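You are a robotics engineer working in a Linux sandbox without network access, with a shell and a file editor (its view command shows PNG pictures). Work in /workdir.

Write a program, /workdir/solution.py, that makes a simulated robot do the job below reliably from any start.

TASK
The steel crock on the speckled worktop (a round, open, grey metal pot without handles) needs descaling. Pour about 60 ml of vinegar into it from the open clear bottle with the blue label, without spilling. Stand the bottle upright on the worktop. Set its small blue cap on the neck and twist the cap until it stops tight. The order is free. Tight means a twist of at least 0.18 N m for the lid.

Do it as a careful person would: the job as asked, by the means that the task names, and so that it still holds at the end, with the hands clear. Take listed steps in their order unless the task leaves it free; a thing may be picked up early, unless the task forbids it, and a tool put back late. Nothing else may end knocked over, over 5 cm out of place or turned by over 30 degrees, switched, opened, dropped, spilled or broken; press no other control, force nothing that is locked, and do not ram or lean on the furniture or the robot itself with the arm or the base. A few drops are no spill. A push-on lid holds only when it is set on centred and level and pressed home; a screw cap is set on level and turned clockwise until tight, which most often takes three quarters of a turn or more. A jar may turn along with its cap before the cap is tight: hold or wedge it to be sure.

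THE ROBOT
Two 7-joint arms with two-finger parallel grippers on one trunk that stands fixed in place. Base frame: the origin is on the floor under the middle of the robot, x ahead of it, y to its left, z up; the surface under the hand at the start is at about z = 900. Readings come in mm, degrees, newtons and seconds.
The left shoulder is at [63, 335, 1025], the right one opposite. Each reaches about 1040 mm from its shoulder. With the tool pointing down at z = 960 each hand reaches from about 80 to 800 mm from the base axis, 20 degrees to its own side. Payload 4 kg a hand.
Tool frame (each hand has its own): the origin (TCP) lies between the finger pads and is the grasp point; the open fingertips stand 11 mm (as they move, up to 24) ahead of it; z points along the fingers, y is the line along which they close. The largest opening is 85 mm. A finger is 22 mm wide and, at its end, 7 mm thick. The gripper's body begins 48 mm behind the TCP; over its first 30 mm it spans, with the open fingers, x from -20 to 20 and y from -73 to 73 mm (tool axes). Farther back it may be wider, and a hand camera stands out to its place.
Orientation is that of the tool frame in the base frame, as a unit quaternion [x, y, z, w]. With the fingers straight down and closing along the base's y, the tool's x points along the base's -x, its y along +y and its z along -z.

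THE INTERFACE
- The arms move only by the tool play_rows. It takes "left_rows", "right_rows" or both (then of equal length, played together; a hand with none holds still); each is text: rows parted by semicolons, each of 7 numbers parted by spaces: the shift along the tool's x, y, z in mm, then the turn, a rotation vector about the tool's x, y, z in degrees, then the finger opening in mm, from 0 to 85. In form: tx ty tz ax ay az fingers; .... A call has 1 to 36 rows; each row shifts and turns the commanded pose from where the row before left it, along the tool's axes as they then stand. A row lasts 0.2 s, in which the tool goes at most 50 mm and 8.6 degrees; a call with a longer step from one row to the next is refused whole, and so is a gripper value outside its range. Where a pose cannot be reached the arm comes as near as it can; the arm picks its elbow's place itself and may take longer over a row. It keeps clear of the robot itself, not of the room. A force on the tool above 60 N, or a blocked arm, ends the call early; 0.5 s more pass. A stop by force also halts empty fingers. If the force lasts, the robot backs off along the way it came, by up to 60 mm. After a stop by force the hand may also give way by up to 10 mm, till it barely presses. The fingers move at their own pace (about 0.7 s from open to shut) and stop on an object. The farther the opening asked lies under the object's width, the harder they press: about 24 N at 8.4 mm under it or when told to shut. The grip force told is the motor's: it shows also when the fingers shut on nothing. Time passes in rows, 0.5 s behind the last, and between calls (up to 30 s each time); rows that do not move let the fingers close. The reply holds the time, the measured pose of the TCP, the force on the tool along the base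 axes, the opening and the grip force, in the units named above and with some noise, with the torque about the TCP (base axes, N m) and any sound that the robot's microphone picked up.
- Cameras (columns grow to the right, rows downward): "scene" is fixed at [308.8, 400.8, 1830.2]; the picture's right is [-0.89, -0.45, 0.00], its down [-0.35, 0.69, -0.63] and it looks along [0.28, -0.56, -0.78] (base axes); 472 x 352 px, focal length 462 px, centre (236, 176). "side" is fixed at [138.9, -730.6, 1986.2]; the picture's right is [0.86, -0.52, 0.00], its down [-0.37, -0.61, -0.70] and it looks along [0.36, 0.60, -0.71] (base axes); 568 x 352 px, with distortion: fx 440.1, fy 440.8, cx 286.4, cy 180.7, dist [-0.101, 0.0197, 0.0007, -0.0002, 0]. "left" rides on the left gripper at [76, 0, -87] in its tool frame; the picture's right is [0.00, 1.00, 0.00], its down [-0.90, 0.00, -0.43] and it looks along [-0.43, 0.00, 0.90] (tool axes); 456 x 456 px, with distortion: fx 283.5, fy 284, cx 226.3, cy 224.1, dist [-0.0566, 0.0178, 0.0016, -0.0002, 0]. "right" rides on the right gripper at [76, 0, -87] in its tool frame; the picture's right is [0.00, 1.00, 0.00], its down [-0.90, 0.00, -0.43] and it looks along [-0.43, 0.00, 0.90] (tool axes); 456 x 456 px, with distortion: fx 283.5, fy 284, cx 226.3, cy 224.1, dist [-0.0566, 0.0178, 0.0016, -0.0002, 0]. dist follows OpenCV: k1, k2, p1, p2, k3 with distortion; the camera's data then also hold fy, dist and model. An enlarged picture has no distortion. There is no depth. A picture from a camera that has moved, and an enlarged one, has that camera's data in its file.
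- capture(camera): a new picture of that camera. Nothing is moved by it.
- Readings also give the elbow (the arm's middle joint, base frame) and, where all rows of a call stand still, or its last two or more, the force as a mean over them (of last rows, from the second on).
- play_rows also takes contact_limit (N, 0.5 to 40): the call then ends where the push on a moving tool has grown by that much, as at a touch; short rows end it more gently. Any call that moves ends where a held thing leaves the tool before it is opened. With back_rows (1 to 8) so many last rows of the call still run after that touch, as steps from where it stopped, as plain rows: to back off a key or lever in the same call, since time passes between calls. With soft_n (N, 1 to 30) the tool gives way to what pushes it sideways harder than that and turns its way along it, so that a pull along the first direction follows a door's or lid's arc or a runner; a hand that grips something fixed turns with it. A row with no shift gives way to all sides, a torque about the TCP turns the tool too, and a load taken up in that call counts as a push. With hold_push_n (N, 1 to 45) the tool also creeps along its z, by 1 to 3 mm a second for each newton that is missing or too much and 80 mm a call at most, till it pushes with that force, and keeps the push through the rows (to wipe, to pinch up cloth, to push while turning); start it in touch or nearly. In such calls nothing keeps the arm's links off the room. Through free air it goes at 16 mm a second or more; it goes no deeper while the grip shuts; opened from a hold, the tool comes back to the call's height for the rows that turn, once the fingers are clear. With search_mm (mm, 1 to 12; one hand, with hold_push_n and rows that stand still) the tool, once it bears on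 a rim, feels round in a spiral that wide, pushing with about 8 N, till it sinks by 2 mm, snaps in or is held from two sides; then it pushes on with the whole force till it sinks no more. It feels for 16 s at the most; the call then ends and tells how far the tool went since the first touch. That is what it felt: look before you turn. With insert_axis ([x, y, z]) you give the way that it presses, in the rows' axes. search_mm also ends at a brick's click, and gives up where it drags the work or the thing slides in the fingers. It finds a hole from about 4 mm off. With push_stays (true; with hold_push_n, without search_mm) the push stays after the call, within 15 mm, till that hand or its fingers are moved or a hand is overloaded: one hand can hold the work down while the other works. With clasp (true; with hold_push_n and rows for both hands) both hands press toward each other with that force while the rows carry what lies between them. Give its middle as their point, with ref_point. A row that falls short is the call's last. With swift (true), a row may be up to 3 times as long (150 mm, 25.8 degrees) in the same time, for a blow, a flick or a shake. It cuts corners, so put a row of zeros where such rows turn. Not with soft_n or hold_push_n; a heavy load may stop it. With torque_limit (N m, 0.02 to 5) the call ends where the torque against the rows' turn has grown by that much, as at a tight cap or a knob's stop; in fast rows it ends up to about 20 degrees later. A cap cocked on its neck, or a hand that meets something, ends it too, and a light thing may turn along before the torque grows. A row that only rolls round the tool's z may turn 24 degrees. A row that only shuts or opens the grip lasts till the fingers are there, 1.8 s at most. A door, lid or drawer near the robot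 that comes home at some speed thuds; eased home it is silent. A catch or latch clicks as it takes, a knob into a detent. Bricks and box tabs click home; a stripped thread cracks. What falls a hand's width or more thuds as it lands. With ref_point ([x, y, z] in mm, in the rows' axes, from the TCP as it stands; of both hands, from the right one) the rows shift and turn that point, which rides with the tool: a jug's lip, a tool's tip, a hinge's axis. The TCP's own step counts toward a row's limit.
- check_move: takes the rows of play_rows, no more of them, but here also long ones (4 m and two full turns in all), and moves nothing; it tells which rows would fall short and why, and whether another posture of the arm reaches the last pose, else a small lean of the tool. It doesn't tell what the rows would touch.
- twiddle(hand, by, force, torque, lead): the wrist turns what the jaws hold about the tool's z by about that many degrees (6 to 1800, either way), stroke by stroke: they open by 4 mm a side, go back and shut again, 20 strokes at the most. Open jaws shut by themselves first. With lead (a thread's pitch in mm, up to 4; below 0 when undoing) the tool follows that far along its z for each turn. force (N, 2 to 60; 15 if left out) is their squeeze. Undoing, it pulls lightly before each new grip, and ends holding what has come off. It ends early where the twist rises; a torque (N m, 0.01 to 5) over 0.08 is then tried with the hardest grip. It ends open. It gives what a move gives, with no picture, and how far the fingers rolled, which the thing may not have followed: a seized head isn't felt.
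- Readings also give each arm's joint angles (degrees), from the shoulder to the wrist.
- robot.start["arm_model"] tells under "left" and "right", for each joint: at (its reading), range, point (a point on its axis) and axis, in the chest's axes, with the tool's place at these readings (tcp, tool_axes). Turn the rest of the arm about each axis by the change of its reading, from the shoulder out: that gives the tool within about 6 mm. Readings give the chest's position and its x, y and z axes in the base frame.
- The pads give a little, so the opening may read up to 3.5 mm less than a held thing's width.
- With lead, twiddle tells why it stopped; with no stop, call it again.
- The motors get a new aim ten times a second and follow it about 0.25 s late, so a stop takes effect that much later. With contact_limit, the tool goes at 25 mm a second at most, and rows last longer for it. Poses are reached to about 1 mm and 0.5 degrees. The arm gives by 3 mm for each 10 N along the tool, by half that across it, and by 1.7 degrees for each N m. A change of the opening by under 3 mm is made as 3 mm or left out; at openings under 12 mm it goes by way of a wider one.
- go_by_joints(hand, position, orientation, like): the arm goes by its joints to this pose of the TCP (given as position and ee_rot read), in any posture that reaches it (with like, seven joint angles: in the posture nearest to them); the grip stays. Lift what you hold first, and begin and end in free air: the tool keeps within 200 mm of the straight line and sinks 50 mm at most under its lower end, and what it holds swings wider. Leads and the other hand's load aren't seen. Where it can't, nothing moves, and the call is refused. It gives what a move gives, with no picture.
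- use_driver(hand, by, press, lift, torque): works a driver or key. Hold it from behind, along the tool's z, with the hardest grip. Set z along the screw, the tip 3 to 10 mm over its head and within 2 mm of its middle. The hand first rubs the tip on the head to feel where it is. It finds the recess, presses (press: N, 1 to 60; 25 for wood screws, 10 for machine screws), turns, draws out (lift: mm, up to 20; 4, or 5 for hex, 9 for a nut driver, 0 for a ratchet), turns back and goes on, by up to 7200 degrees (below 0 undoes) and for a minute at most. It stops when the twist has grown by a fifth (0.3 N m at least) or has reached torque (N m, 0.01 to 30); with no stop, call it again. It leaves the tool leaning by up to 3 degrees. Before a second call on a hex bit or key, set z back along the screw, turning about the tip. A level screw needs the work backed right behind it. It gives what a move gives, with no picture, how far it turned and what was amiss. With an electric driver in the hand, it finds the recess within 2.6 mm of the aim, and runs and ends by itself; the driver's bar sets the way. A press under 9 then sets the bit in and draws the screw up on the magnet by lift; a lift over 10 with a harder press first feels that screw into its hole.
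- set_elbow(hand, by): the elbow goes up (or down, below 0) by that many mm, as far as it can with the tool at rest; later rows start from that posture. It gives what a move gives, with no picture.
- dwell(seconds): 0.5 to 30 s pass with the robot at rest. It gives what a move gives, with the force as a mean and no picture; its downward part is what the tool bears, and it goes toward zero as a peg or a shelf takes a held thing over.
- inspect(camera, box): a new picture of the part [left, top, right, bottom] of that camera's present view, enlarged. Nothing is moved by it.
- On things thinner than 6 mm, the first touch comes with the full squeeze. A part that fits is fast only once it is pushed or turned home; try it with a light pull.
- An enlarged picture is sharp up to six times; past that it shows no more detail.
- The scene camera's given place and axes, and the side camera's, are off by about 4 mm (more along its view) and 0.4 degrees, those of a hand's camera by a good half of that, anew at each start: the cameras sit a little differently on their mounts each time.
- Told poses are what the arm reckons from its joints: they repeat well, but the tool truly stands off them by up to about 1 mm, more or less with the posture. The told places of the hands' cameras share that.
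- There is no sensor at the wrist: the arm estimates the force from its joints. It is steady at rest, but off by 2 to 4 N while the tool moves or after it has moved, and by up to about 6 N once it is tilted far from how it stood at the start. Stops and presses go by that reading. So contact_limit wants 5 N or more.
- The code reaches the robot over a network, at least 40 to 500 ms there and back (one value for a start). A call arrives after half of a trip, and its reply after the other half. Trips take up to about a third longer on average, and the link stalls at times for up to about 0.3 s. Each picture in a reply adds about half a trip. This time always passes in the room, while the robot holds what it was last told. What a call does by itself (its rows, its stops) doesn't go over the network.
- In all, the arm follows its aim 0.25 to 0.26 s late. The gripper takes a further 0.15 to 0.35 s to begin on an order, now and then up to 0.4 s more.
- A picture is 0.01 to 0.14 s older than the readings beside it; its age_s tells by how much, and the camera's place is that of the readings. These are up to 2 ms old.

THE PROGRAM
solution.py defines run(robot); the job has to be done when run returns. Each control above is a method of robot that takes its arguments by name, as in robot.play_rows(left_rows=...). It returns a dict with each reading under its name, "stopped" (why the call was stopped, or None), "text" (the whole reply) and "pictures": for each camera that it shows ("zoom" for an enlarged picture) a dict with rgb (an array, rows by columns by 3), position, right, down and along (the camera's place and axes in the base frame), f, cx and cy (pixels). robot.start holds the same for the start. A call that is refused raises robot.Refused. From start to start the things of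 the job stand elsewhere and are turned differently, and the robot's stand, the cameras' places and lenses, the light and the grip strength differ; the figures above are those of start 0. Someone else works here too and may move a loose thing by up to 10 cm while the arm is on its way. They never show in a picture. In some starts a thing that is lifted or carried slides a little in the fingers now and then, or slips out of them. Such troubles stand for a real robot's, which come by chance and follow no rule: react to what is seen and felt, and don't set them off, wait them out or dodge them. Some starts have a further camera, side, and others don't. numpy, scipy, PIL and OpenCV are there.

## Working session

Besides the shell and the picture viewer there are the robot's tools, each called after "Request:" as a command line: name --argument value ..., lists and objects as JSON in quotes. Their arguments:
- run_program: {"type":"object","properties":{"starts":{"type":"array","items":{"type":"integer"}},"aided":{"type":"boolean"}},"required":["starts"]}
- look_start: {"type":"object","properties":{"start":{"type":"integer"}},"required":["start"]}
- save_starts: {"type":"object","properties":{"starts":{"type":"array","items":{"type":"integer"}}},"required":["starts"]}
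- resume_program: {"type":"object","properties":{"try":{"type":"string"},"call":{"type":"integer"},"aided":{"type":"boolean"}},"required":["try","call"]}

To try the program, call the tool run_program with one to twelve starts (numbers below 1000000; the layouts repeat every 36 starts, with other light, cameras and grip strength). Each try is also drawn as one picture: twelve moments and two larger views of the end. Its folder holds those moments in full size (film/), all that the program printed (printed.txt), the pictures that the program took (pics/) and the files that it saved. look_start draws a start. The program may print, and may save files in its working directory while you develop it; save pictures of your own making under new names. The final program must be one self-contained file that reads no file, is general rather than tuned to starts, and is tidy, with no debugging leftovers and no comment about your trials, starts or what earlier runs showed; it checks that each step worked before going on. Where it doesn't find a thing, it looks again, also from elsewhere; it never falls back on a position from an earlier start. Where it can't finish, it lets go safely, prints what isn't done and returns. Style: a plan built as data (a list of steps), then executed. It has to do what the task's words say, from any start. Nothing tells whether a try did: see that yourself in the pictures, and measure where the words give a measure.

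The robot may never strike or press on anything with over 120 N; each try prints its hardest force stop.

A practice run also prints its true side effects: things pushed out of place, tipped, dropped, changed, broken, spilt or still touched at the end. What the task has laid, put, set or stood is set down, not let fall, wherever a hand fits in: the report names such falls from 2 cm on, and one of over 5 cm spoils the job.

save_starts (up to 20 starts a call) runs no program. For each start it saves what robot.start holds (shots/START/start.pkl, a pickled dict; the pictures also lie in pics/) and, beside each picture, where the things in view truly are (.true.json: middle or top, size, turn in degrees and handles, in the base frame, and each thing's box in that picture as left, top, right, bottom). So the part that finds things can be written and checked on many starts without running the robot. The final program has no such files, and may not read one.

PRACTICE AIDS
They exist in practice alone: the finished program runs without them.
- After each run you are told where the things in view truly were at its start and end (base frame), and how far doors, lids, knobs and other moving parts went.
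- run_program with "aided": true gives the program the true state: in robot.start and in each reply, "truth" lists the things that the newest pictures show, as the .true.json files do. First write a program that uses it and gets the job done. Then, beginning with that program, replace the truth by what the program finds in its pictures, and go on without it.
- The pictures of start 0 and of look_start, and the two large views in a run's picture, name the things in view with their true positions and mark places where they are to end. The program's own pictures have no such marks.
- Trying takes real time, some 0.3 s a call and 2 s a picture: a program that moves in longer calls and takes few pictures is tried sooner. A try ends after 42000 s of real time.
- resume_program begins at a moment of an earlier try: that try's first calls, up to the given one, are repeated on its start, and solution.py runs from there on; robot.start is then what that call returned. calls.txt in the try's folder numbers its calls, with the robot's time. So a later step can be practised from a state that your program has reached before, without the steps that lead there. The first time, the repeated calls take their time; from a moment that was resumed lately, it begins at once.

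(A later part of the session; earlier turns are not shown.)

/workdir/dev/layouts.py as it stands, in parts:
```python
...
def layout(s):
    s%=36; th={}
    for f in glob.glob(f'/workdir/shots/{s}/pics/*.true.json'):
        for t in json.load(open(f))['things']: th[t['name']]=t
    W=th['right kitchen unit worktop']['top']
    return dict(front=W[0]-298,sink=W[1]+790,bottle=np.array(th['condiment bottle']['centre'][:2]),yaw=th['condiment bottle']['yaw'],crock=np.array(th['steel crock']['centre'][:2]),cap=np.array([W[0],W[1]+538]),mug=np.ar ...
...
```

```bash
cd /workdir; cat dev/x1.py; echo ------; cat dev/e6.py; echo ------; cat dev/e7.py
```

```text
import pickle, time
SIZES = {"bottle": (BOTTLE_R, BOTTLE_H), "crock": (CROCK_R, CROCK_H), "cap": (CAP_R, CAP_H)}
NAMES = {"condiment bottle": "bottle", "steel crock": "crock", "lid": "cap"}
np.set_printoptions(precision=1, suppress=True, linewidth=200)

class X:
    def __init__(s, robot):
        s.rig = Rig(robot); s.T = {}; s.log = []; s.spent = {}; s.pics = []
        call = s.rig.call
        def logged(name, **k):
            t0 = time.time()
            try: r = call(name, **k)
            except robot.Refused as e: print('REFUSED', name, np.array(k.get('like', 0)), e); raise
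            s.spent[name] = s.spent.get(name, 0) + time.time() - t0
            s.log.append((name, k, {a: b for a, b in r.items() if a != 'pictures'}))
            s.note(r)
            if r.get('stopped') and 'asked' not in r['stopped']: print('STOPPED', len(s.log), name, r['stopped'])
            return r
        s.rig.call = logged
        s.note(robot.start)
        W = s.T['right kitchen unit worktop']['top']
        s.front, s.sink = W[0] - 298, W[1] + 790
        s.T.setdefault('lid', {'centre': [W[0], W[1] + 538, 909]})
        s.clutter = [(W[0] + 160, W[1] + 18, 108, 22)] + ([(*s.T['mug']['centre'][:2], 65, 100)] if 'mug' in s.T else [])
    def note(s, r):
        for t in r.get('truth') or []: s.T[t['name']] = t
    def place(s, n):
        return np.array(s.T[{v: k for k, v in NAMES.items()}[n]]['centre'][:2], float)
    def room(s, hand, without=(), balls=True):
        cyl = [(*s.place(n), *SIZES[n]) for n in SIZES if n not in without] + s.clutter
        return Room(s.front, s.sink, cyl, s.rig.balls(OTHER[hand]) if balls is True else balls)
    def choose(s, only=None):
        best = None
        for hand in ([only] if only else SIDE):
            arm = s.rig.arm[hand]
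            rs = plan_grasp(Routes(arm, arm.seeds(40)), s.place('bottle'), s.room(hand, balls=None), s.room(hand, ['bottle'], None))
            w = plan_pour(rs.best(40), Grip(), s.place('crock'), s.room(hand, ['bottle'], None)).winner()
            if w is not None and (best is None or w['worth'] > best[1]['worth']): best = (hand, w)
        s.holder, s.route = best; o = s.helper = OTHER[s.holder]
        c, r = s.rig.arm[s.holder].balls(np.vstack([s.route['trace'], s.rig.joints(s.holder)]), OPEN)
        eyes = [(x, SIDE[o] * y, z, -y / 1000) for x in (250, 350, 450) for y in (300, 420, 540) for z in (1300, 1400)]
        s.watch = plan_view(s.rig.arm[o], s.rig.joints(o), eyes, at_height(s.place('crock'), 1025), s.room(o, balls=(c.reshape(-1, 3), np.tile(r, len(c)) + 30)))
    def take(s, pics=True):
        rig, h, g = s.rig, s.holder, Grip(); yaw = s.route['grasp_yaw']
        if not rig.swing(s.helper, s.watch['posture'], s.room(s.helper)): print('NO PARK')
        ok = rig.swing(h, s.route['posture'], s.room(h))
        if not ok: print('NO SWING'); return False
        p, axes = g.upright(s.place('bottle'), yaw)
        pic = s.shot('above', h); s.zoom('above_ring', pic, h, at_height(s.place('bottle'), TOP + 165), 45)
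        rig.move(h, (p - heading(yaw) * STAND_OFF, axes))
        for i in range(4):
            b0 = s.place('bottle'); s.shot('before', h)
            if np.linalg.norm(b0 - s.place('bottle')) > 3: print('MOVED', b0, s.place('bottle'))
            p, axes = g.upright(s.place('bottle'), yaw)
            rig.move(h, (p - heading(yaw) * 70, axes), (p, axes), shift=15)
            rig.fingers(h, 0)
            s.held('gripped')
            ok = rig.shift(h, UP * CARRY_LIFT, shift=10)
            s.held('lifted'); b = s.T['condiment bottle']
            slid = b['centre'][2] - 93 + GRIP_HEIGHT - rig.pose(h)[0][2]
            print('lift', ok, rig.width(h), rig.now[h + '_grasp_force'], 'slid %.1f' % slid, b['tilt'])
            if ok and rig.width(h) > 50 and abs(slid) < 3: return True
            rig.move(h, (p - UP * (slid if rig.width(h) > 50 else 0), axes), shift=5)
            rig.fingers(h, OPEN); rig.move(h, (p - heading(yaw) * STAND_OFF, axes), shift=15)
    def save(s): pickle.dump(s.log, open('log.pkl', 'wb')); pickle.dump(s.pics, open('pics.pkl', 'wb'))
    def keep(s, tag, cam, pic):
        s.pics.append(dict(tag=tag, cam=cam, pic=dict(pic.__dict__), T=dict(s.T), now={a: b for a, b in s.rig.now.items() if a != 'pictures'})); return pic
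    def shot(s, tag, cam): return s.keep(tag, cam, s.rig.capture(cam))
    def zoom(s, tag, pic, cam, P, r): return s.keep(tag, cam, s.rig.close_up(pic, cam, P, r))
    def held(s, tag): return s.keep(tag, s.holder, s.rig.enlarge(s.holder, [108, 110, 348, 350]))

    def stand(s):
        rig, h, o, g = s.rig, s.holder, s.helper, Grip()
        arm, oa = rig.arm[h], rig.arm[o]
        room = s.room(h, ['bottle'])
        spots = np.array([(x, y, 0) for x in s.front + np.array([70, 110, 150, 190]) for y in np.arange(-400, s.sink - 110, 60)])
        spots = spots[[min(np.hypot(p[0] - c[0], p[1] - c[1]) - c[2] for c in room.cylinders) > 110 for p in spots]]
        r = plan_set_down(Routes(arm, rig.joints(h)), g, spots, room).best(200); best = None
        for i in range(len(r)):
            if any((r['spot'][i] == r['spot'][j]).all() for j in range(i)): continue
            c, rad = arm.balls(r['trace'][i, -2], 53); cyl = s.room(o, ['bottle', 'cap']).cylinders
            f = plan_fetch(Routes(oa, oa.seeds(20)), s.place('cap'), Room(s.front, s.sink, cyl + [(*r['spot'][i, :2], 27, 150)], (c[0], rad))).best(20)
            w = plan_twist(f, r['spot'][i, :2], Room(s.front, s.sink, cyl, (c[0][:12], rad[:12]))).winner()
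            if w is not None and (best is None or w['worth'] > best[1]['worth']): best = (i, w)
            if best and best[1]['safe'] > 0.9: break
        i, s.fetch = best; s.spot = r['spot'][i, :2]; s.yaw = yaw = r['stand_yaw'][i]; lift = r['return_lift'][i]
        rig.move(h, (at_height(rig.aim[h][0], TOP + g.height + lift), rig.aim[h][1]), g.upright(s.spot, yaw, lift), g.upright(s.spot, yaw, CARRY_LIFT), shift=20, turn=5)
        s.held('over_spot'); f0 = rig.now[h + '_ft_force']
        rig.move(h, g.upright(s.spot, yaw, -5), shift=2, contact_limit=6)
        print('down %.1f' % (rig.pose(h)[0][2] - TOP - g.height), f0, rig.now[h + '_ft_force'])
        rig.fingers(h, 66); rig.move(h, g.upright(s.spot, yaw)); rig.fingers(h, 0); s.held('stood')
    def pick(s):
        rig, o, w = s.rig, s.helper, s.fetch
        rig.fingers(o, CAP_OPEN)
        if not rig.swing(o, w['posture'], s.room(o)): print('NO SWING'); return False
        axes = tool_axes(w['cap_yaw'], 90.)
        s.shot('cap_above', o)
        rig.move(o, (at_height(s.place('cap'), TOP + CAP_HOVER), axes)); pic = s.shot('cap_hover', o)
        s.zoom('cap_hover_z', pic, o, at_height(s.place('cap'), TOP + 9), 40)
        rig.move(o, (at_height(s.place('cap'), TOP + CAP_GRIP), axes), shift=10)
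        rig.fingers(o, 0); s.keep('cap_gripped', o, rig.enlarge(o, [146, 170, 306, 330]))
        rig.move(o, (at_height(s.place('cap'), TOP + CAP_HOVER), axes), (w['above'], axes), shift=15)
        s.neck_axes = tool_axes(w['neck_yaw'], 90.)
        rig.move(o, (at_height(w['above'], TOP + BOTTLE_H + NECK_HOVER), axes), (at_height(s.place('bottle'), TOP + BOTTLE_H + NECK_HOVER), s.neck_axes), shift=20)
        s.shot('neck_hover', o); s.keep('neck_hover_z', o, rig.enlarge(o, [146, 170, 306, 330]))
        return rig.width(o) > 28
    def state(s, tag):
        rig, o = s.rig, s.helper; n = rig.now; t = s.T['lid']; b = s.T['condiment bottle']
        print(tag, rig.pose(o)[0], 'F', n[o + '_ft_force'], 'M', n[o + '_moment'], 'w', rig.width(o), 'q7', rig.joints(o)[6], '| lid', t['centre'], t['yaw'], t['tilt'], 'bottle', b['centre'], b['yaw'], b['tilt'], '| hF', n[s.holder + '_ft_force'], n[s.holder + '_moment'])
------

def capping(x, mode):
    rig = x.rig
    x.stand(); x.pick(); o = x.helper
    x.state('hover')
    neck = x.place('bottle')
    rig.move(o, (at_height(neck, TOP + BOTTLE_H + 32), x.neck_axes), shift=10); rig.capture(o); x.state('near')
    rig.move(o, (at_height(neck, TOP + BOTTLE_H), x.neck_axes), shift=2, contact_limit=5); rig.capture(o); x.state('touch')
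    for k in range(3):
        if mode == 0:
            r = rig.call('twiddle', hand=o, by=360, force=15, torque=0.25, lead=3)
            print({a: b for a, b in r.items() if not a.startswith(('left', 'right', 'chest', 'text', 'truth'))})
        else:
            r = rig.call('play_rows', **{o + '_rows': ';'.join(['0 0 0 0 0 10 0'] * 12)}, hold_push_n=5, torque_limit=0.3)
            print({a: b for a, b in r.items() if not a.startswith(('left', 'right', 'chest', 'text', 'truth'))})
        rig.capture(o); x.state('turn')
        if mode == 1:
            if r['stopped']: break
            rig.call('play_rows', **{o + '_rows': ';'.join(['0 0 0 0 0 0 44'] + ['0 0 0 0 0 -20 44'] * 6 + ['0 0 0 0 0 0 0'])})
    rig.aim[o] = rig.pose(o); rig.fingers(o, CAP_OPEN); rig.shift(o, UP * 40); rig.capture(o); x.state('end')
    h = x.holder; rig.aim[h] = rig.pose(h); rig.fingers(h, OPEN); rig.shift(h, -heading(x.yaw) * 100); rig.capture(h)

def retained(x, tilt):
    rig, h, g, r = x.rig, x.holder, Grip(), x.route
    crock = x.place('crock'); pose = lambda roll: g.pouring(crock, r['pour_yaw'], r['side'], np.array(float(roll)))
    side = g.upright(g.beside(crock, r['pour_yaw'], r['side']), r['pour_yaw'], r['carry_lift'])
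    rig.move(h, (at_height(rig.aim[h][0], TOP + g.height + r['carry_lift']), rig.aim[h][1]), side, shift=20, turn=5)
    rig.move(h, pose(60), pose(75), pose(84), shift=15, turn=4)
    rig.move(h, *[pose(a) for a in np.linspace(84, g.roll_for(tilt), 4)[1:]], turn=0.6)
    rig.wait(8); rig.capture(x.helper); print('TILT', tilt, g.tilt(rig.pose(h)[1]), x.T['condiment bottle']['tilt'])
    rig.move(h, pose(75), pose(60), side, shift=15, turn=4); rig.wait(2); rig.enlarge(h, [118, 130, 338, 350])
    p, axes = side
    rig.move(h, (at_height(p, TOP + 190) - heading(r['pour_yaw']) * 20 + heading(r['pour_yaw'] + 90 * r['side']) * 60, axes), shift=20)
    rig.move(h, (rig.aim[h][0], tool_axes(r['pour_yaw'], GRIP_PITCH, r['side'] * 125)), turn=6)
    rig.wait(5)

def run(robot):
    x = X(robot)
    todo = {510: ('cap', 0), 405: ('cap', 1), 501: ('cap', 0), 545: ('cap', 1)}
    bx = int(x.place('bottle')[0])
    try:
        x.choose()
        if not x.take(): return
        if bx in todo: capping(x, todo[bx][1])
        else: retained(x, TILTS[bx])
    finally:
        x.save()
TILTS={318: 90, 529: 92, 390: 93.5, 372: 95, 431: 96, 652: 97, 520: 98, 417: 100}
------

def survey(x):
    rig = x.rig
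    for h in SIDE: x.keep('start', h, Picture(rig.robot.start['pictures'][h]))
    for h in SIDE:
        eyes = [(ex, SIDE[h] * y, z, abs(ex - 350) / 500 + abs(y - 170) / 500 + abs(z - 1380) / 500) for ex in (300, 350) for y in (170, 260) for z in (1330, 1380)]
        w = plan_view(rig.arm[h], rig.joints(h), eyes, np.array([730, SIDE[h] * 170, 900.]), Room(282, 170, [], rig.balls(OTHER[h]), 1090))
        ok = w is not None and rig.swing(h, w['posture'], Room(282, 170, [], rig.balls(OTHER[h]), 1090))
        if not ok: print('no survey view', h, w is None)
    for h in SIDE:
        pic = x.shot('survey', h)
        for name, z, r in (('bottle', 93, 130), ('crock', 90, 120), ('cap', 9, 50)):
            P = at_height(x.place(name), TOP + z); u = pic.project(P)
            if (u > 20).all() and (u < 436).all() and (P[1] > 0) == (h == 'left'): x.zoom('survey_' + name, pic, h, P, r)

def brief(r): return {a: b for a, b in r.items() if not a.startswith(('left', 'right', 'chest', 'text', 'truth', 'pictures', 'stopped in', 'stopped'))}

def run(robot):
    x = X(robot); rig = x.rig; rng = np.random.default_rng(int(x.place('bottle')[0]))
    try:
        survey(x); x.choose()
        if not x.take(): return
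        h, o, g, r = x.holder, x.helper, Grip(), x.route
        crock = x.place('crock'); pose = lambda roll: g.pouring(crock, r['pour_yaw'], r['side'], np.array(float(roll)))
        side = g.upright(g.beside(crock, r['pour_yaw'], r['side']), r['pour_yaw'], r['carry_lift'])
        rig.move(h, (at_height(rig.aim[h][0], TOP + g.height + r['carry_lift']), rig.aim[h][1]), side, shift=20, turn=5)
        x.held('beside')
        rig.move(h, pose(60), shift=15, turn=4)
        pic = x.shot('watch', o); x.zoom('watch_z', pic, o, at_height(crock, TOP + 120), 130)
        rig.move(h, side, shift=15, turn=4)
        x.stand()
        if not x.pick(): return
        a = rng.uniform(0, 360); d = rng.choice([1, 2, 3.]); neck = x.place('bottle') + heading(a)[:2] * d
        rig.move(o, (at_height(neck, TOP + BOTTLE_H + 32), x.neck_axes), shift=10)
        z0 = rig.pose(o)[0][2]
        rep = rig.call('play_rows', **{o + '_rows': '0 0 0 0 0 0 0;0 0 0 0 0 0 0'}, hold_push_n=6, search_mm=4)
        x.keep('seated', o, rig.enlarge(o, [146, 170, 306, 330])); t = x.T['lid']; b = x.T['condiment bottle']
        print('offset', d, brief(rep), 'sank %.1f' % (z0 - rig.pose(o)[0][2]), t['centre'], t['tilt'], b['centre'], b['tilt'])
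        if t['centre'][2] > 1088: return
        total = 0
        for k in range(5):
            A0 = rig.pose(o)[1]
            rep = rig.call('play_rows', **{o + '_rows': ';'.join(['0 0 0 0 0 8 0'] * 15)}, hold_push_n=4, torque_limit=0.3)
            turned = turn_between(A0, rig.pose(o)[1])[2]; total += turned
            rig.wait(0.6); m0 = [rig.now[a + '_moment'][2] for a in (h, o)]
            rig.aim[o] = rig.pose(o); rig.fingers(o, 44); rig.wait(0.6); m1 = [rig.now[a + '_moment'][2] for a in (h, o)]
            x.keep('turned', o, rig.enlarge(o, [146, 170, 306, 330])); t = x.T['lid']
            print('turned %.0f' % turned, 'dM', np.subtract(m0, m1).round(2).tolist(), t['centre'], t['yaw'], x.T['condiment bottle']['yaw'])
            if rep['stopped'] and turned < 20: break
            p, A = rig.aim[o]; rig.move(o, (at_height(p, TOP + 199), A0), turn=8); rig.fingers(o, 0)
        rig.fingers(o, CAP_OPEN); rig.shift(o, UP * 40)
        rig.fingers(h, OPEN); rig.shift(h, -heading(x.yaw) * 100); x.shot('end', h)
    finally:
        x.save()
```

```bash
cd /workdir; cat dev/lib.py dev/pk.py dev/t3.py dev/t5.py dev/v5.py dev/tile.py dev/showlog.py; ls runs
```

```text
import sys,json,glob,pickle,time,cv2,numpy as np
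sys.path.insert(0,'/workdir/dev')
from layouts import *
from tile import tile
import os
for _f in ('core','picture','vision','plan'):
    if os.path.exists(f'/workdir/src/{_f}.py'): exec(compile(open(f'/workdir/src/{_f}.py').read(),_f,'exec'))
np.set_printoptions(precision=1,suppress=True,linewidth=200)
def load(f):
    d=json.load(open(f[:-4]+'.json')); d['rgb']=cv2.imread(f)[...,::-1]; return Picture(d)
def bgr(p): return np.ascontiguousarray(p.rgb[...,::-1])
def draw(im,p,pts,col=(0,255,0),closed=False):
    cv2.polylines(im,[np.round(p.project(pts)*16).astype(np.int32)],closed,col,1,cv2.LINE_AA,4)
def meet(*pairs):
    A=np.zeros((3,3));b=np.zeros(3)
    for p,u in pairs:
        r=p.rays(u);M=np.eye(3)-np.outer(r,r);A+=M;b+=M@p.position
    return np.linalg.solve(A,b)
from lib import *
_arms={h:Arm(start(0),h) for h in SIDE}
def balls_of(now,arms=_arms):
    out=[]
    for h in SIDE:
        c,r=arms[h].balls(np.array(now[h+'_joint angles']),now[h+'_width']); out.append((c[0],r))
    return out
def pk(run):
    out=[]
    for d in pickle.load(open(f'/workdir/{run}/pics.pkl','rb')):
        p=Picture.__new__(Picture); p.__dict__.update(d['pic']); p.balls=balls_of(d['now']); d['p']=p; out.append(d)
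    return out
def shots(s):
    st=start(s); arms={h:Arm(st,h) for h in SIDE}
    return {c:Picture(d,balls_of(st,arms)) for c,d in st['pictures'].items()}
RUNS=sorted(os.path.dirname(f)[9:] for f in glob.glob('/workdir/runs/015_*/pics.pkl'))
def sheet(ims,out,cols,size=None,labels=None):
    size=size or 456
    ims=[cv2.resize(i,(size,int(size*i.shape[0]/i.shape[1])),interpolation=cv2.INTER_AREA if size<i.shape[1] else cv2.INTER_CUBIC) for i in ims]
    H=max(i.shape[0] for i in ims); rows=-(-len(ims)//cols)
    S=np.zeros((rows*H,cols*size,3),np.uint8)
    for k,i in enumerate(ims):
        if i.ndim==2: i=np.dstack([i]*3)
        i=i.copy()
        if labels: cv2.putText(i,str(labels[k]),(4,14),0,0.45,(0,0,255),1,cv2.LINE_AA)
        S[k//cols*H:k//cols*H+i.shape[0],k%cols*size:(k%cols+1)*size]=i
    cv2.imwrite(out,S)
def g8(a,lo=0,hi=1): return np.clip((np.nan_to_num(a)-lo)/(hi-lo)*255,0,255).astype(np.uint8)
def circle(c,r,n=90): return c+heading(np.linspace(0,360,n))*r
if __name__=='__main__':
    tags=sys.argv[4:]; ims=[];lab=[]
    for r in RUNS:
        for d in pk(r):
            if d['tag'] in tags: ims.append(bgr(d['p'])); lab.append(f"{r[14:]} {d['tag']} {d['cam']}")
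    sheet(ims,sys.argv[1],int(sys.argv[2]),int(sys.argv[3]),lab); print(len(ims))
import sys,time; sys.path.insert(0,'dev')
from layouts import *
exec(open('src/core.py').read()); exec(open('src/plan.py').read())
np.set_printoptions(precision=0,suppress=True,linewidth=200)
for s in range(36):
    L=layout(s); st=start(s); out=[]
    cyl=[(*L['crock'],58,125),(*L['cap'],16,18),(*L['plate'],108,22)]+([(*L['mug'],65,100)] if L['mug'] is not None else [])
    t=time.time()
    for h in SIDE:
        arm=Arm(st,h); r0=Room(L['front'],L['sink'],cyl); r1=Room(L['front'],L['sink'],cyl+[(*L['bottle'],27,186)])
        r=plan_grasp(Routes(arm,arm.seeds(40)),L['bottle'],r1,r0); n1=len(r)
        r=plan_pour(r.best(40),Grip(),L['crock'],r0); n2=len(r)
        w=r.winner()
        out.append(f"{h[0]} n {n1} {n2} "+('-'*50 if w is None else f"safe {w['safe']:.2f} worth {w['worth']:.2f} gy {w['grasp_yaw']:.0f} py {w['pour_yaw']:.0f} s {w['side']:.0f} lift {w['carry_lift']:.0f}"))
    print(s,L['bottle'],L['crock'],' | '.join(out),'%.1fs'%(time.time()-t))
import sys,time; sys.path.insert(0,'dev')
from layouts import *
exec(open('src/core.py').read()); exec(open('src/plan.py').read())
np.set_printoptions(precision=0,suppress=True,linewidth=200)
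for s in map(int,sys.argv[1:]):
    L=layout(s); st=start(s); out=[]
    cyl=[(*L['crock'],58,125),(*L['plate'],108,22)]+([(*L['mug'],65,100)] if L['mug'] is not None else [])
    capc=[(*L['cap'],16,18)]
    for h in SIDE:
        t=time.time()
        arm=Arm(st,h); o=Arm(st,OTHER[h]); r0=Room(L['front'],L['sink'],cyl+capc); r1=Room(L['front'],L['sink'],cyl+capc+[(*L['bottle'],27,186)])
        r=plan_grasp(Routes(arm,arm.seeds(40)),L['bottle'],r1,r0)
        r=plan_pour(r.best(40),Grip(),L['crock'],r0)
        w=r.winner()
        f=plan_fetch(Routes(o,o.seeds(20)),L['cap'],Room(L['front'],L['sink'],cyl)); nf=len(f)
        spots=np.array([(x,y,0) for x in L['front']+np.array([70,110,150,190]) for y in np.arange(-400,L['sink']-110,60)])
        spots=spots[[min(np.hypot(p[0]-c[0],p[1]-c[1])-c[2] for c in cyl+capc)>110 for p in spots]]
        r=plan_set_down(Routes(arm,w['q']),Grip(),spots,r0); n3=len(r); r.best(200)
        res='-'; tries=0
        for i in range(0,len(r) if nf else 0):
            if any((r['spot'][i]==r['spot'][j]).all() for j in range(i)): continue
            tries+=1
            c,rad=arm.balls(r['trace'][i,-2],53); keep=np.r_[0:12]
            room=Room(L['front'],L['sink'],cyl+[(*r['spot'][i,:2],27,150)],(c[0],rad))
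            f=plan_fetch(Routes(o,o.seeds(20)),L['cap'],room).best(20)
            room=Room(L['front'],L['sink'],cyl,(c[0][keep],rad[keep]))
            g=plan_twist(f,r['spot'][i,:2],room).winner()
            if g is not None: res=f"spot {r['spot'][i]} yaw {r['stand_yaw'][i]} safe {r.safe[i]:.2f} {g['safe']:.2f} q {g['q']}"; break
        print(s,h,'cap',L['cap'],nf,n3,tries,res,'%.1fs'%(time.time()-t))
from pk import *
def thing_balls(L):
    return [(at_height(L['bottle'],900+np.array([15,45,75,110,140,170.])),np.array([34,34,34,32,26,22.])),(at_height(L['crock'],900+np.array([15,60,110.])),np.full(3,70.)),(at_height(L['cap'],np.array([908.])),np.array([24.]))]
def show(W,L):
    im=np.dstack([g8(W.speckle(W.cells))]*3); im[W.free>70,0]=0
    im=cv2.resize(im,None,fx=2,fy=2)
    uv=lambda x,y:(int((y+800)/2.5),int((x-150)/2.5))
    for x,y,r,h in W.clutter: cv2.circle(im,uv(x,y),int(r/2.5),(0,0,255)); cv2.putText(im,'%d'%h,uv(x,y),0,0.4,(0,255,0))
    cv2.line(im,uv(W.front,-800),uv(W.front,700),(0,255,0)); cv2.line(im,uv(150,W.sink),uv(1000,W.sink),(0,255,0))
    if L['mug'] is not None: cv2.circle(im,uv(*L['mug']),16,(255,0,0))
    return im
if __name__=='__main__':
  ims=[]
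  for r in RUNS:
    L=layout(int(r[14:])); ps=[d['p'] for d in pk(r) if d['tag'] in('start','survey')]
    for p in ps: p.balls=p.balls+thing_balls(L)
    t=time.time(); W=Worktop(ps); print(r,W.front-L['front'],W.sink-L['sink'],len(W.clutter),'%.1f'%(time.time()-t)); ims.append(show(W,L))
  sheet(ims,'../v/a.png',3,600)
  out=[]
  for s in range(36):
    L=layout(s); ps=[p for c,p in shots(s).items() if c in SIDE]
    for p in ps: p.balls=p.balls+thing_balls(L)
    W=Worktop(ps); out.append((int(W.front-L['front']),int(W.sink-L['sink'])))
  print(out)
import sys,cv2,numpy as np
def tile(files,out,cols=4,size=456,labels=None):
    ims=[]
    for i,f in enumerate(files):
        im=cv2.imread(f) if isinstance(f,str) else f
        h,w=im.shape[:2]; k=size/max(h,w)
        im=cv2.resize(im,(int(w*k),int(h*k)),interpolation=cv2.INTER_AREA if k<1 else cv2.INTER_CUBIC)
        c=np.zeros((size,size,3),np.uint8); c[:im.shape[0],:im.shape[1]]=im
        lab=labels[i] if labels else (f.split('/')[-1][:-4] if isinstance(f,str) else str(i))
        cv2.putText(c,str(lab),(3,14),0,0.5,(0,255,0),1); ims.append(c)
    while len(ims)%cols: ims.append(np.zeros_like(ims[0]))
    cv2.imwrite(out,np.vstack([np.hstack(ims[i:i+cols]) for i in range(0,len(ims),cols)]),[cv2.IMWRITE_JPEG_QUALITY,90])
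if __name__=='__main__':
    tile(sys.argv[4:],sys.argv[1],int(sys.argv[2]),int(sys.argv[3]))
import pickle,sys
L=pickle.load(open(sys.argv[1]+'/log.pkl','rb')); h=sys.argv[2]
known={'stopped','text','t','truth','chest position','chest axes'}
for i,(n,k,r) in enumerate(L):
    if n in('capture','inspect') and len(sys.argv)<4: continue
    ex={a:b for a,b in r.items() if a not in known and not a.startswith(('left_','right_')) and 'joints allow' not in a}
    b=[(t['centre'],t['tilt']) for t in r.get('truth',[]) if 'bottle' in t['name']]
    print(i+1,n[:5],r.get('t'),r.get(h+'_position'),r.get(h+'_mean force',r.get(h+'_ft_force')),r.get(h+'_moment'),r.get(h+'_width'),b,r['stopped'] or '',ex or '')
003_start25
004_start25
005_start25
006_start25
007_start25
008_start25
009_start25
010_start133
010_start169
010_start205
010_start25
010_start61
010_start97
011_start0
011_start1
011_start2
011_start3
012_start0
012_start1
013_start0
013_start2
013_start3
013_start4
014_start11284
014_start2054
014_start252111
014_start35976
014_start396
014_start432043
014_start559988
014_start720009
014_start7312
014_start844429
014_start90037
014_start972014
015_start1086
015_start1124
015_start1163
015_start1201
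015_start1241
015_start1280
015_start1317
015_start1354
015_start1392
015_start1430
015_start1473
015_start1510
016_start1510
```

View /workdir/start0/pics/000_scene.png

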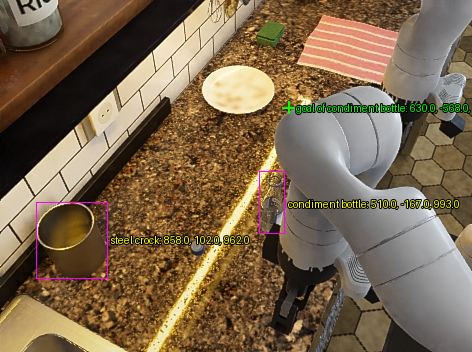

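```bash
cd /workdir; for f in v2 v3 v4 v6 v7 v8 v9 v10 layouts; do echo "--- $f"; cat dev/$f.py; done
```

```text
--- v2
from pk import *
N={'bottle':'condiment bottle','crock':'steel crock','cap':'lid'}
def fit3(p,name,foot,m):
    ray=unit(foot+UP*SIZE[name][1]*0.9-p.position); a=unit(np.cross(ray,UP)); A=np.array([a,np.cross(ray,a),ray*4])
    for step in (1,0.5,0.25,0.125):
        feet=foot+grid(np.zeros(3),np.ones(3)*step*4,step)@A; s=SCORE[name](p,feet,max(m,step)); foot=feet[s.argmax()]
    return foot,s.max()
for name,tag in (('bottle','above_ring'),('bottle','neck_hover_z'),('cap','cap_hover_z'),('cap','cap_gripped'),('cap','neck_hover_z')):
    print(name,tag)
    for r in RUNS:
        for d in pk(r):
            if d['tag']!=tag: continue
            p=d['p']; p.balls=(); t=np.array(d['T'][N[name]]['centre'])-UP*SIZE[name][1]/2
            A=Rotation.from_quat(d['now'][d['cam']+'_ee_rot']).as_matrix()
            f2,s2=fit(p,name,t,(16,16,0),2); f3,s3=fit3(p,name,f2,0.6)
            print('  ',r[14:],(f2-t)@A,'%.2f'%s2,(f3-t)@A,'%.2f'%s3,'range %.1f'%((f3-t)@unit(t+UP*SIZE[name][1]*.9-p.position)))
--- v3
import pk as K
from pk import *
import lib
N={'bottle':'condiment bottle','crock':'steel crock','cap':'lid'}
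D=[d for r in RUNS for d in pk(r)]
def ev(name,tags):
    out=[]
    for tag in tags:
        E=[];S=[]
        for d in D:
            if d['tag']!=tag: continue
            p=d['p']; p.balls=(); t=np.array(d['T'][N[name]]['centre'])-UP*SIZE[name][1]/2
            f,s=fit(p,name,t,(12,12,0),2); E.append((f-t)@unit((t-p.position)*[1,1,0])); S.append(s)
        out.append('%s %.1f±%.1f s%.2f/%.2f'%(tag,np.mean(E),np.std(E),np.mean(S),np.min(S)))
    return ' | '.join(out)
for R in (14.8,15.2,15.6):
  for lo,hi in ((164,168),(165,169),(165,168.5),(164.5,169)):
    lib.RING_R,lib.RING_LOW,lib.RING_HIGH=R,lo,hi
    print(R,lo,hi,ev('bottle',['above_ring','neck_hover_z','survey_bottle']))
for R in (14.9,15.2,15.5):
  for H in (17,18):
    lib.CAP_R,lib.CAP_H=R,H
    print(R,H,ev('cap',['cap_hover_z','cap_gripped','neck_hover_z','survey_cap']))
--- v4
from pk import *
for s in range(36):
    L=layout(s); P=shots(s); row=[]
    for name in ('bottle','crock','cap'):
        t=L[name]; a=[];b=[]
        for c,p in P.items():
            if name=='cap':
                p=Picture(start(s)['pictures'][c],p.balls+[(at_height(L['bottle'],900+np.array([15,45,75,165.])),np.array([32,32,32,20.]))])
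            gs=guesses(p,name,np.array([600,-100]),(330,600),2)
            lim=14 if c in SIDE else 30
            good=[g[1] for g in gs if np.linalg.norm(g[0][:2]-t)<lim]; bad=[g[1] for g in gs if np.linalg.norm(g[0][:2]-t)>=lim]
            a.append('%2.0f'%(good[0]*100) if good else ' -'); b.append('%2.0f'%(bad[0]*100 if bad else 0))
        row.append(' '.join(a).ljust(11)+' / '+' '.join(b).ljust(11))
    print('%2d'%s,' | '.join(row),list(P) if s==0 else '',flush=True)
--- v6
from pk import *
def foot_of(d):
    h=d['cam']; p=np.array(d['now'][h+'_position']); A=Rotation.from_quat(d['now'][h+'_ee_rot']).as_matrix()
    return p+A@Grip().foot
if __name__=='__main__':
  ims=[];lab=[]
  for r in RUNS:
    seen=set()
    for d in pk(r):
        if d['tag'] not in('gripped','beside','over_spot') or d['tag'] in seen: continue
        seen.add(d['tag']); p=d['p']; p.balls=(); f=foot_of(d)
        dz=np.arange(-40,30,0.5); feet=f+UP*dz[:,None]; row=[]
        for ang in (np.arange(-70,71,5),np.arange(115,246,5)):
            c=contrast(p,p.blue,round_about(p,feet,ang,26.5,82.5),round_about(p,feet,ang,26.5,85.5),0.3).mean(-1)
            row.append('%5.1f %.2f'%(dz[c.argmax()],c.max()))
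        t=np.array(d['T']['condiment bottle']['centre'])-UP*93
        print(r[14:],d['tag'].ljust(9),row,(t-f)[2].round(1),((t-f)@unit((f-p.position)*[1,1,0])).round(1))
        z=np.arange(120,10,-0.4); P=round_about(p,f+UP*z[:,None],np.arange(120,240,1.),24,0.)
        u=p.project(P).astype(np.float32); ims.append(cv2.remap(bgr(p),u[...,0],u[...,1],cv2.INTER_LINEAR)); lab.append(r[14:])
  sheet(ims,'../v/a.png',10,190,lab)
--- v7
from v6 import *
def data():
    out=[]
    for r in RUNS:
        for d in pk(r):
            if d['tag'] in('gripped','lifted','beside','over_spot','stood'):
                d['p'].balls=(); out.append((r[14:]+d['tag'][:3],d['p'],foot_of(d)))
    for r in sorted(glob.glob('../runs/014_*')):
        fs=[f for f in sorted(glob.glob(r+'/pics/*zoom*.png'))]
        if not os.path.exists(r+'/log.pkl'): continue
        for f in fs:
            p=load(f); a=np.radians(CAMERA_TILT)
            y=p.axes[0]; z=p.axes[2]*np.cos(a)-p.axes[1]*np.sin(a); x=np.cross(y,z); A=np.array([x,y,z]).T
            if abs(Grip().tilt(A))>3: continue
            out.append((r[17:]+'_'+os.path.basename(f)[:3],p,p.position-A@CAMERA_AT+A@Grip().foot))
    return out
if __name__=='__main__':
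  D=data(); print([d[0] for d in D][-40:])
  ims=[];lab=[]
  sel=[d for d in D if d[0][-3:] in('gri','bes')][::2][:9]+[d for i,d in enumerate(D) if '_' in d[0] and (i+1==len(D) or D[i+1][0].split('_')[0]!=d[0].split('_')[0])]
  rows=[[],[],[]]
  for n,p,f in sel:
    z=np.arange(100,0,-0.5); P=round_about(p,f+UP*z[:,None],np.arange(135,226,1.),24,0.)
    C=np.dstack([np.nan_to_num(p.sample(p.colour[...,k],P)) for k in range(3)])
    rows[0].append(np.clip(np.exp(C[...,::-1])*1.3-12,0,255).astype(np.uint8)); rows[1].append(g8(C[...,0]-C[...,1],-0.2,0.5)); rows[2].append(g8(C[...,2]-C[...,1],-0.8,0.4)); lab.append(n)
  sheet(sum(rows,[]),'../v/a.png',len(sel),2000//len(sel),lab*3)
--- v8
from v7 import *
D=data()
def feats(p,f):
    z=np.arange(110,15,-0.5); ang=np.arange(140,221,1.); P=round_about(p,f+UP*z[:,None],ang,24,0.)
    C=np.dstack([p.sample(p.colour[...,k],P) for k in range(3)])
    red=C[...,0]-C[...,1]; blue=C[...,2]-C[...,1]; L=C[...,1]
    d=lambda a,k=4: np.abs(a[:,k:]-a[:,:-k])
    return z,C,[np.nanmean(d(red),1)/0.06,np.nanmedian(d(red),1)/0.04,np.nanmedian(d(L),1)/0.15]
ims=[];lab=[]
sel=[d for d in D if d[0][-3:] in('gri','bes') or '_' in d[0]]
sel=[d for i,d in enumerate(sel) if not (d[0].startswith('1392') and sel[i-1][0].startswith('1392'))]
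for n,p,f in sel:
    sh,sc=label_shift(p,f); z,C,F=feats(p,f+UP*sh)
    im=np.hstack([np.clip(np.nan_to_num(np.exp(C[...,::-1]))*1.3-12,0,255).astype(np.uint8),np.zeros((len(z),60,3),np.uint8)])
    im=cv2.resize(im,None,fx=1.5,fy=1.5)
    for v,col in zip(F,[(0,0,255),(0,255,0),(255,255,0)]):
        cv2.polylines(im,[np.c_[122+np.clip(np.nan_to_num(v),0,1.5)*58,np.arange(len(z))*1.5].astype(np.int32)],False,col)
    cv2.line(im,(110,int((110-45)*3)),(125,int((110-45)*3)),(255,255,255))
    ims.append(im); lab.append('%s %.0f %.2f'%(n,sh,sc))
sheet(ims,'../v/a.png',10,200,lab)
--- v9
from v7 import *
D=data(); rows={}
for n,p,f in D:
    sh,sc=label_shift(p,f); s=level_scores(p,f+UP*sh); i=s.argmax(); j=np.where(np.abs(LEVELS-LEVELS[i])>5,s,0).argmax()
    key=n.split('_')[0] if '_' in n else n[:4]
    rows.setdefault(key,[]).append('%4.1f %.2f (%3.0f %.2f)'%(LEVELS[i],s[i],LEVELS[j],s[j]))
for k,v in rows.items(): print(k.ljust(7),' | '.join(v[:5]))
--- v10
from v7 import *
import itertools
D=[d for d in data()]; pre=[]
post={'11284_032':0,'252111_033':32,'432043_034':26,'720009_033':0,'844429_035':0,'90037_033':42,'972014_032':0}
for n,p,f in D:
    sh,sc=label_shift(p,f); wall = round_about(p, f+UP*sh + np.multiply.outer(LEVELS, UP), np.arange(140.0, 221), 24, 0.0)
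    pre.append((n,[p.sample(p.colour[..., i], wall) for i in range(3)]))
def sc(C,pct,wl,wb,floor,k):
    red,green,blue=C
    looks = np.nan_to_num(np.stack([3 * (red - green), blue - green, 0.7 * green]))
    d=looks[..., k:] - looks[..., :-k]; change=np.hypot(d[0],d[2]*wl)
    v=np.percentile(change,pct,axis=1) if pct else change.mean(1)
    busy = np.log(v + wb * np.nan_to_num(blue - red > -0.15).mean(1) + floor)
    edge = np.tanh(np.linalg.norm(ndimage.gaussian_filter(looks, (0, 2.5, 2), order=(0, 1, 0)), axis=0) * 25).mean(1)
    s=np.zeros(len(LEVELS))
    for i, level in enumerate(LEVELS):
        under, over = busy[(LEVELS > 27) & (LEVELS < level - 2)], busy[(LEVELS > level) & (LEVELS < level + 15)]
        if len(under) > 3 and len(over) > 10: s[i] = max(over.mean() - (under.mean() + under[-20:].mean()) / 2, 0) * edge[i]
    return s
res=[]
for pr in itertools.product((0,70,85),(0,0.5,1),(0.2,0.6),(0.02,),(4,10)):
    r=[];fp=[];tr=[]
    for n,C in pre:
        s=sc(C,*pr)
        if n in post:
            fp.append(s[LEVELS>max(post[n]+10,38)].max()); continue
        t=s[np.abs(LEVELS-44)<=4].max(); r.append(s[LEVELS>=53].max()/t); tr.append(t)
    res.append((max(r),np.mean(r),min(tr),max(fp),pr))
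for r in sorted(res)[:10]: print(np.round(r[:4],2).tolist(),r[4])
--- layouts
import pickle,json,glob,numpy as np
def layout(s):
    s%=36; th={}
    for f in glob.glob(f'/workdir/shots/{s}/pics/*.true.json'):
        for t in json.load(open(f))['things']: th[t['name']]=t
    W=th['right kitchen unit worktop']['top']
    return dict(front=W[0]-298,sink=W[1]+790,bottle=np.array(th['condiment bottle']['centre'][:2]),yaw=th['condiment bottle']['yaw'],crock=np.array(th['steel crock']['centre'][:2]),cap=np.array([W[0],W[1]+538]),mug=np.array(th['mug']['centre'][:2]) if 'mug' in th else None,plate=np.array([W[0]+160,W[1]+18]))
def start(s): return pickle.load(open(f'/workdir/shots/{s%36}/start.pkl','rb'))
```

```bash
cd /workdir; ls runs/015_start1086 runs/015_start1086/pics | head -80; cat runs/015_start1086/printed.txt; cat runs/015_start1124/printed.txt; tail -30 runs/015_start1086/calls.txt | cut -c1-200; cd dev; python3 -c "
from lib import *
for s in range(36):
    L=layout(s); print(s,{k:(v if not isinstance(v,np.ndarray) else v.round().astype(int).tolist()) for k,v in L.items()})
"
```

```text
runs/015_start1086:
calls.txt
film
film.png
log.pkl
pics
pics.pkl
printed.txt
solution.py

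runs/015_start1086/pics:
000_left.json
000_left.png
000_right.json
000_right.png
000_scene.json
000_scene.png
000_side.json
000_side.png
006_left.json
006_left.png
007_right.json
007_right.png
008_zoom.json
008_zoom.png
009_zoom.json
009_zoom.png
010_zoom.json
010_zoom.png
020_left.json
020_left.png
021_zoom.json
021_zoom.png
024_left.json
024_left.png
027_zoom.json
027_zoom.png
030_zoom.json
030_zoom.png
032_zoom.json
032_zoom.png
035_right.json
035_right.png
036_zoom.json
036_zoom.png
040_zoom.json
040_zoom.png
046_zoom.json
046_zoom.png
054_right.json
054_right.png
056_right.json
056_right.png
057_zoom.json
057_zoom.png
061_zoom.json
061_zoom.png
065_right.json
065_right.png
066_zoom.json
066_zoom.png
070_zoom.json
070_zoom.png
076_zoom.json
076_zoom.png
085_zoom.json
085_zoom.png
093_zoom.json
093_zoom.png
101_zoom.json
101_zoom.png
107_left.json
107_left.png
lift True 50.8 39.8 slid -0.3 0
down 0.0 [0.0, 0.7, -6.5] [1.2, 0.0, -4.3]
STOPPED 55 play_rows stopped in row 2 (right hand): it sank and bears again, or is held from two sides; the commanded pose is now the measured one
offset 1.0 {'t': 90.8, 'the right tool went since the first touch': [1.2, 2.1, -11.5]} sank 17.1 [393.0, -158.0, 1084.0] 0 [393.0, -158.0, 993.0] 0
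turned 120 dM [-0.01, -0.01] [393.0, -158.0, 1082.0] 179.0 -165.0
turned 120 dM [0.16, 0.05] [393.0, -158.0, 1081.0] 60.0 -165.0
turned 32 dM [-0.14, 0.11] [393.0, -158.0, 1081.0] 28.0 -165.0
turned 2 dM [0.11, -0.1] [392.0, -158.0, 1081.0] 29.0 -166.0
lift True 50.4 27.7 slid 0.1 0
down 8.4 [-0.3, -2.4, -5.8] [-0.1, -2.3, -4.3]
STOPPED 54 play_rows stopped in row 2 (right hand): it sank and bears again, or is held from two sides; the commanded pose is now the measured one
offset 2.0 {'t': 106.0, 'the right tool went since the first touch': [-0.3, 3.2, -11.4]} sank 17.9 [392.0, -161.0, 1084.0] 0 [392.0, -162.0, 993.0] 0
turned 120 dM [0.07, -0.13] [392.0, -162.0, 1082.0] -149.0 75.0
turned 120 dM [-0.06, 0.04] [392.0, -162.0, 1081.0] 90.0 75.0
turned 27 dM [0.23, -0.28] [391.0, -161.0, 1081.0] 62.0 74.0
turned 5 dM [0.24, -0.16] [391.0, -162.0, 1081.0] 63.0 73.0
58 95.8 s dwell
59 97.3 s play_rows
60 98.5 s dwell
61 98.6 s inspect
62 102.3 s play_rows
63 104.2 s play_rows
64 107.9 s play_rows
65 109.1 s dwell
66 110.2 s play_rows
67 111.4 s dwell
68 111.4 s inspect
69 115.2 s play_rows
70 116.4 s play_rows
71 118.5 s play_rows
72 119.6 s dwell
73 120.8 s play_rows
74 122.0 s dwell
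75 122.0 s inspect
76 123.4 s play_rows
77 124.6 s play_rows
78 125.5 s play_rows
79 126.6 s dwell
80 127.8 s play_rows
81 128.9 s dwell
82 129.0 s inspect
83 130.2 s play_rows
84 131.1 s play_rows
85 132.5 s play_rows
86 134.0 s play_rows
87 134.0 s capture
0 {'front': 332.0, 'sink': 222.0, 'bottle': [510, -167], 'yaw': -23.0, 'crock': [858, 102], 'cap': [630, -30], 'mug': [473, -407], 'plate': [790, -550]}
1 {'front': 282.0, 'sink': 272.0, 'bottle': [318, -163], 'yaw': 171.0, 'crock': [744, -206], 'cap': [580, 20], 'mug': [423, -516], 'plate': [740, -500]}
2 {'front': 282.0, 'sink': 272.0, 'bottle': [405, 34], 'yaw': 174.0, 'crock': [722, -141], 'cap': [580, 20], 'mug': None, 'plate': [740, -500]}
3 {'front': 332.0, 'sink': 272.0, 'bottle': [529, -381], 'yaw': 68.0, 'crock': [749, 23], 'cap': [630, 20], 'mug': [473, -522], 'plate': [790, -500]}
4 {'front': 332.0, 'sink': 272.0, 'bottle': [501, -462], 'yaw': 36.0, 'crock': [730, -202], 'cap': [630, 20], 'mug': [473, -603], 'plate': [790, -500]}
5 {'front': 282.0, 'sink': 272.0, 'bottle': [674, -179], 'yaw': -95.0, 'crock': [686, -8], 'cap': [580, 20], 'mug': [423, -471], 'plate': [740, -500]}
6 {'front': 282.0, 'sink': 222.0, 'bottle': [666, -55], 'yaw': -133.0, 'crock': [793, -13], 'cap': [580, -30], 'mug': [423, -371], 'plate': [740, -550]}
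7 {'front': 282.0, 'sink': 272.0, 'bottle': [390, -116], 'yaw': 139.0, 'crock': [623, -227], 'cap': [580, 20], 'mug': None, 'plate': [740, -500]}
8 {'front': 282.0, 'sink': 222.0, 'bottle': [372, 47], 'yaw': 76.0, 'crock': [737, 19], 'cap': [580, -30], 'mug': [423, -351], 'plate': [740, -550]}
9 {'front': 332.0, 'sink': 272.0, 'bottle': [431, -86], 'yaw': 96.0, 'crock': [662, -149], 'cap': [630, 20], 'mug': None, 'plate': [790, -500]}
10 {'front': 382.0, 'sink': 322.0, 'bottle': [682, -128], 'yaw': 158.0, 'crock': [724, 185], 'cap': [680, 70], 'mug': None, 'plate': [840, -450]}
11 {'front': 332.0, 'sink': 272.0, 'bottle': [417, -100], 'yaw': -178.0, 'crock': [593, -112], 'cap': [630, 20], 'mug': None, 'plate': [790, -500]}
12 {'front': 282.0, 'sink': 322.0, 'bottle': [545, 145], 'yaw': 5.0, 'crock': [786, 257], 'cap': [580, 70], 'mug': [380, -363], 'plate': [740, -450]}
13 {'front': 332.0, 'sink': 222.0, 'bottle': [652, -198], 'yaw': 42.0, 'crock': [815, 116], 'cap': [630, -30], 'mug': [473, -311], 'plate': [790, -550]}
14 {'front': 282.0, 'sink': 272.0, 'bottle': [520, -100], 'yaw': 110.0, 'crock': [798, -50], 'cap': [580, 20], 'mug': [423, -384], 'plate': [740, -500]}
15 {'front': 382.0, 'sink': 322.0, 'bottle': [816, -96], 'yaw': -37.0, 'crock': [799, 268], 'cap': [680, 70], 'mug': [523, -403], 'plate': [840, -450]}
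16 {'front': 332.0, 'sink': 222.0, 'bottle': [417, -72], 'yaw': -169.0, 'crock': [811, -50], 'cap': [630, -30], 'mug': None, 'plate': [790, -550]}
17 {'front': 332.0, 'sink': 322.0, 'bottle': [456, -9], 'yaw': 174.0, 'crock': [731, 154], 'cap': [630, 70], 'mug': [473, -323], 'plate': [790, -450]}
18 {'front': 282.0, 'sink': 272.0, 'bottle': [586, -88], 'yaw': -83.0, 'crock': [772, 34], 'cap': [580, 20], 'mug': [423, -318], 'plate': [740, -500]}
19 {'front': 332.0, 'sink': 322.0, 'bottle': [652, 292], 'yaw': -127.0, 'crock': [740, 102], 'cap': [630, 70], 'mug': [473, -226], 'plate': [790, -450]}
20 {'front': 382.0, 'sink': 272.0, 'bottle': [538, -76], 'yaw': -63.0, 'crock': [832, -157], 'cap': [680, 20], 'mug': None, 'plate': [840, -500]}
21 {'front': 332.0, 'sink': 172.0, 'bottle': [355, -64], 'yaw': -133.0, 'crock': [806, -14], 'cap': [630, -80], 'mug': [473, -409], 'plate': [790, -600]}
22 {'front': 282.0, 'sink': 272.0, 'bottle': [569, 80], 'yaw': 0.0, 'crock': [806, 211], 'cap': [580, 20], 'mug': None, 'plate': [740, -500]}
23 {'front': 382.0, 'sink': 272.0, 'bottle': [595, 60], 'yaw': -70.0, 'crock': [784, 184], 'cap': [680, 20], 'mug': None, 'plate': [840, -500]}
24 {'front': 332.0, 'sink': 272.0, 'bottle': [583, -507], 'yaw': -85.0, 'crock': [745, -305], 'cap': [630, 20], 'mug': [473, -606], 'plate': [790, -500]}
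25 {'front': 332.0, 'sink': 272.0, 'bottle': [608, -126], 'yaw': -87.0, 'crock': [807, -13], 'cap': [630, 20], 'mug': None, 'plate': [790, -500]}
26 {'front': 282.0, 'sink': 272.0, 'bottle': [307, -45], 'yaw': 81.0, 'crock': [784, 157], 'cap': [580, 20], 'mug': [376, -413], 'plate': [740, -500]}
27 {'front': 332.0, 'sink': 272.0, 'bottle': [416, -55], 'yaw': 164.0, 'crock': [866, -23], 'cap': [630, 20], 'mug': [473, -288], 'plate': [790, -500]}
28 {'front': 382.0, 'sink': 322.0, 'bottle': [640, -27], 'yaw': -69.0, 'crock': [861, 195], 'cap': [680, 70], 'mug': None, 'plate': [840, -450]}
29 {'front': 332.0, 'sink': 272.0, 'bottle': [391, 56], 'yaw': -92.0, 'crock': [798, 21], 'cap': [630, 20], 'mug': [376, -413], 'plate': [790, -500]}
30 {'front': 332.0, 'sink': 272.0, 'bottle': [512, -187], 'yaw': -96.0, 'crock': [768, 89], 'cap': [630, 20], 'mug': None, 'plate': [790, -500]}
31 {'front': 382.0, 'sink': 272.0, 'bottle': [644, -257], 'yaw': -171.0, 'crock': [674, -110], 'cap': [680, 20], 'mug': None, 'plate': [840, -500]}
32 {'front': 332.0, 'sink': 272.0, 'bottle': [744, -260], 'yaw': -3.0, 'crock': [749, 10], 'cap': [630, 20], 'mug': None, 'plate': [790, -500]}
33 {'front': 332.0, 'sink': 272.0, 'bottle': [347, -103], 'yaw': -3.0, 'crock': [852, 133], 'cap': [630, 20], 'mug': [473, -371], 'plate': [790, -500]}
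34 {'front': 282.0, 'sink': 272.0, 'bottle': [591, -205], 'yaw': -15.0, 'crock': [666, 150], 'cap': [580, 20], 'mug': [306, -413], 'plate': [740, -500]}
35 {'front': 332.0, 'sink': 222.0, 'bottle': [398, 60], 'yaw': 26.0, 'crock': [854, 33], 'cap': [630, -30], 'mug': [473, -387], 'plate': [790, -550]}
```

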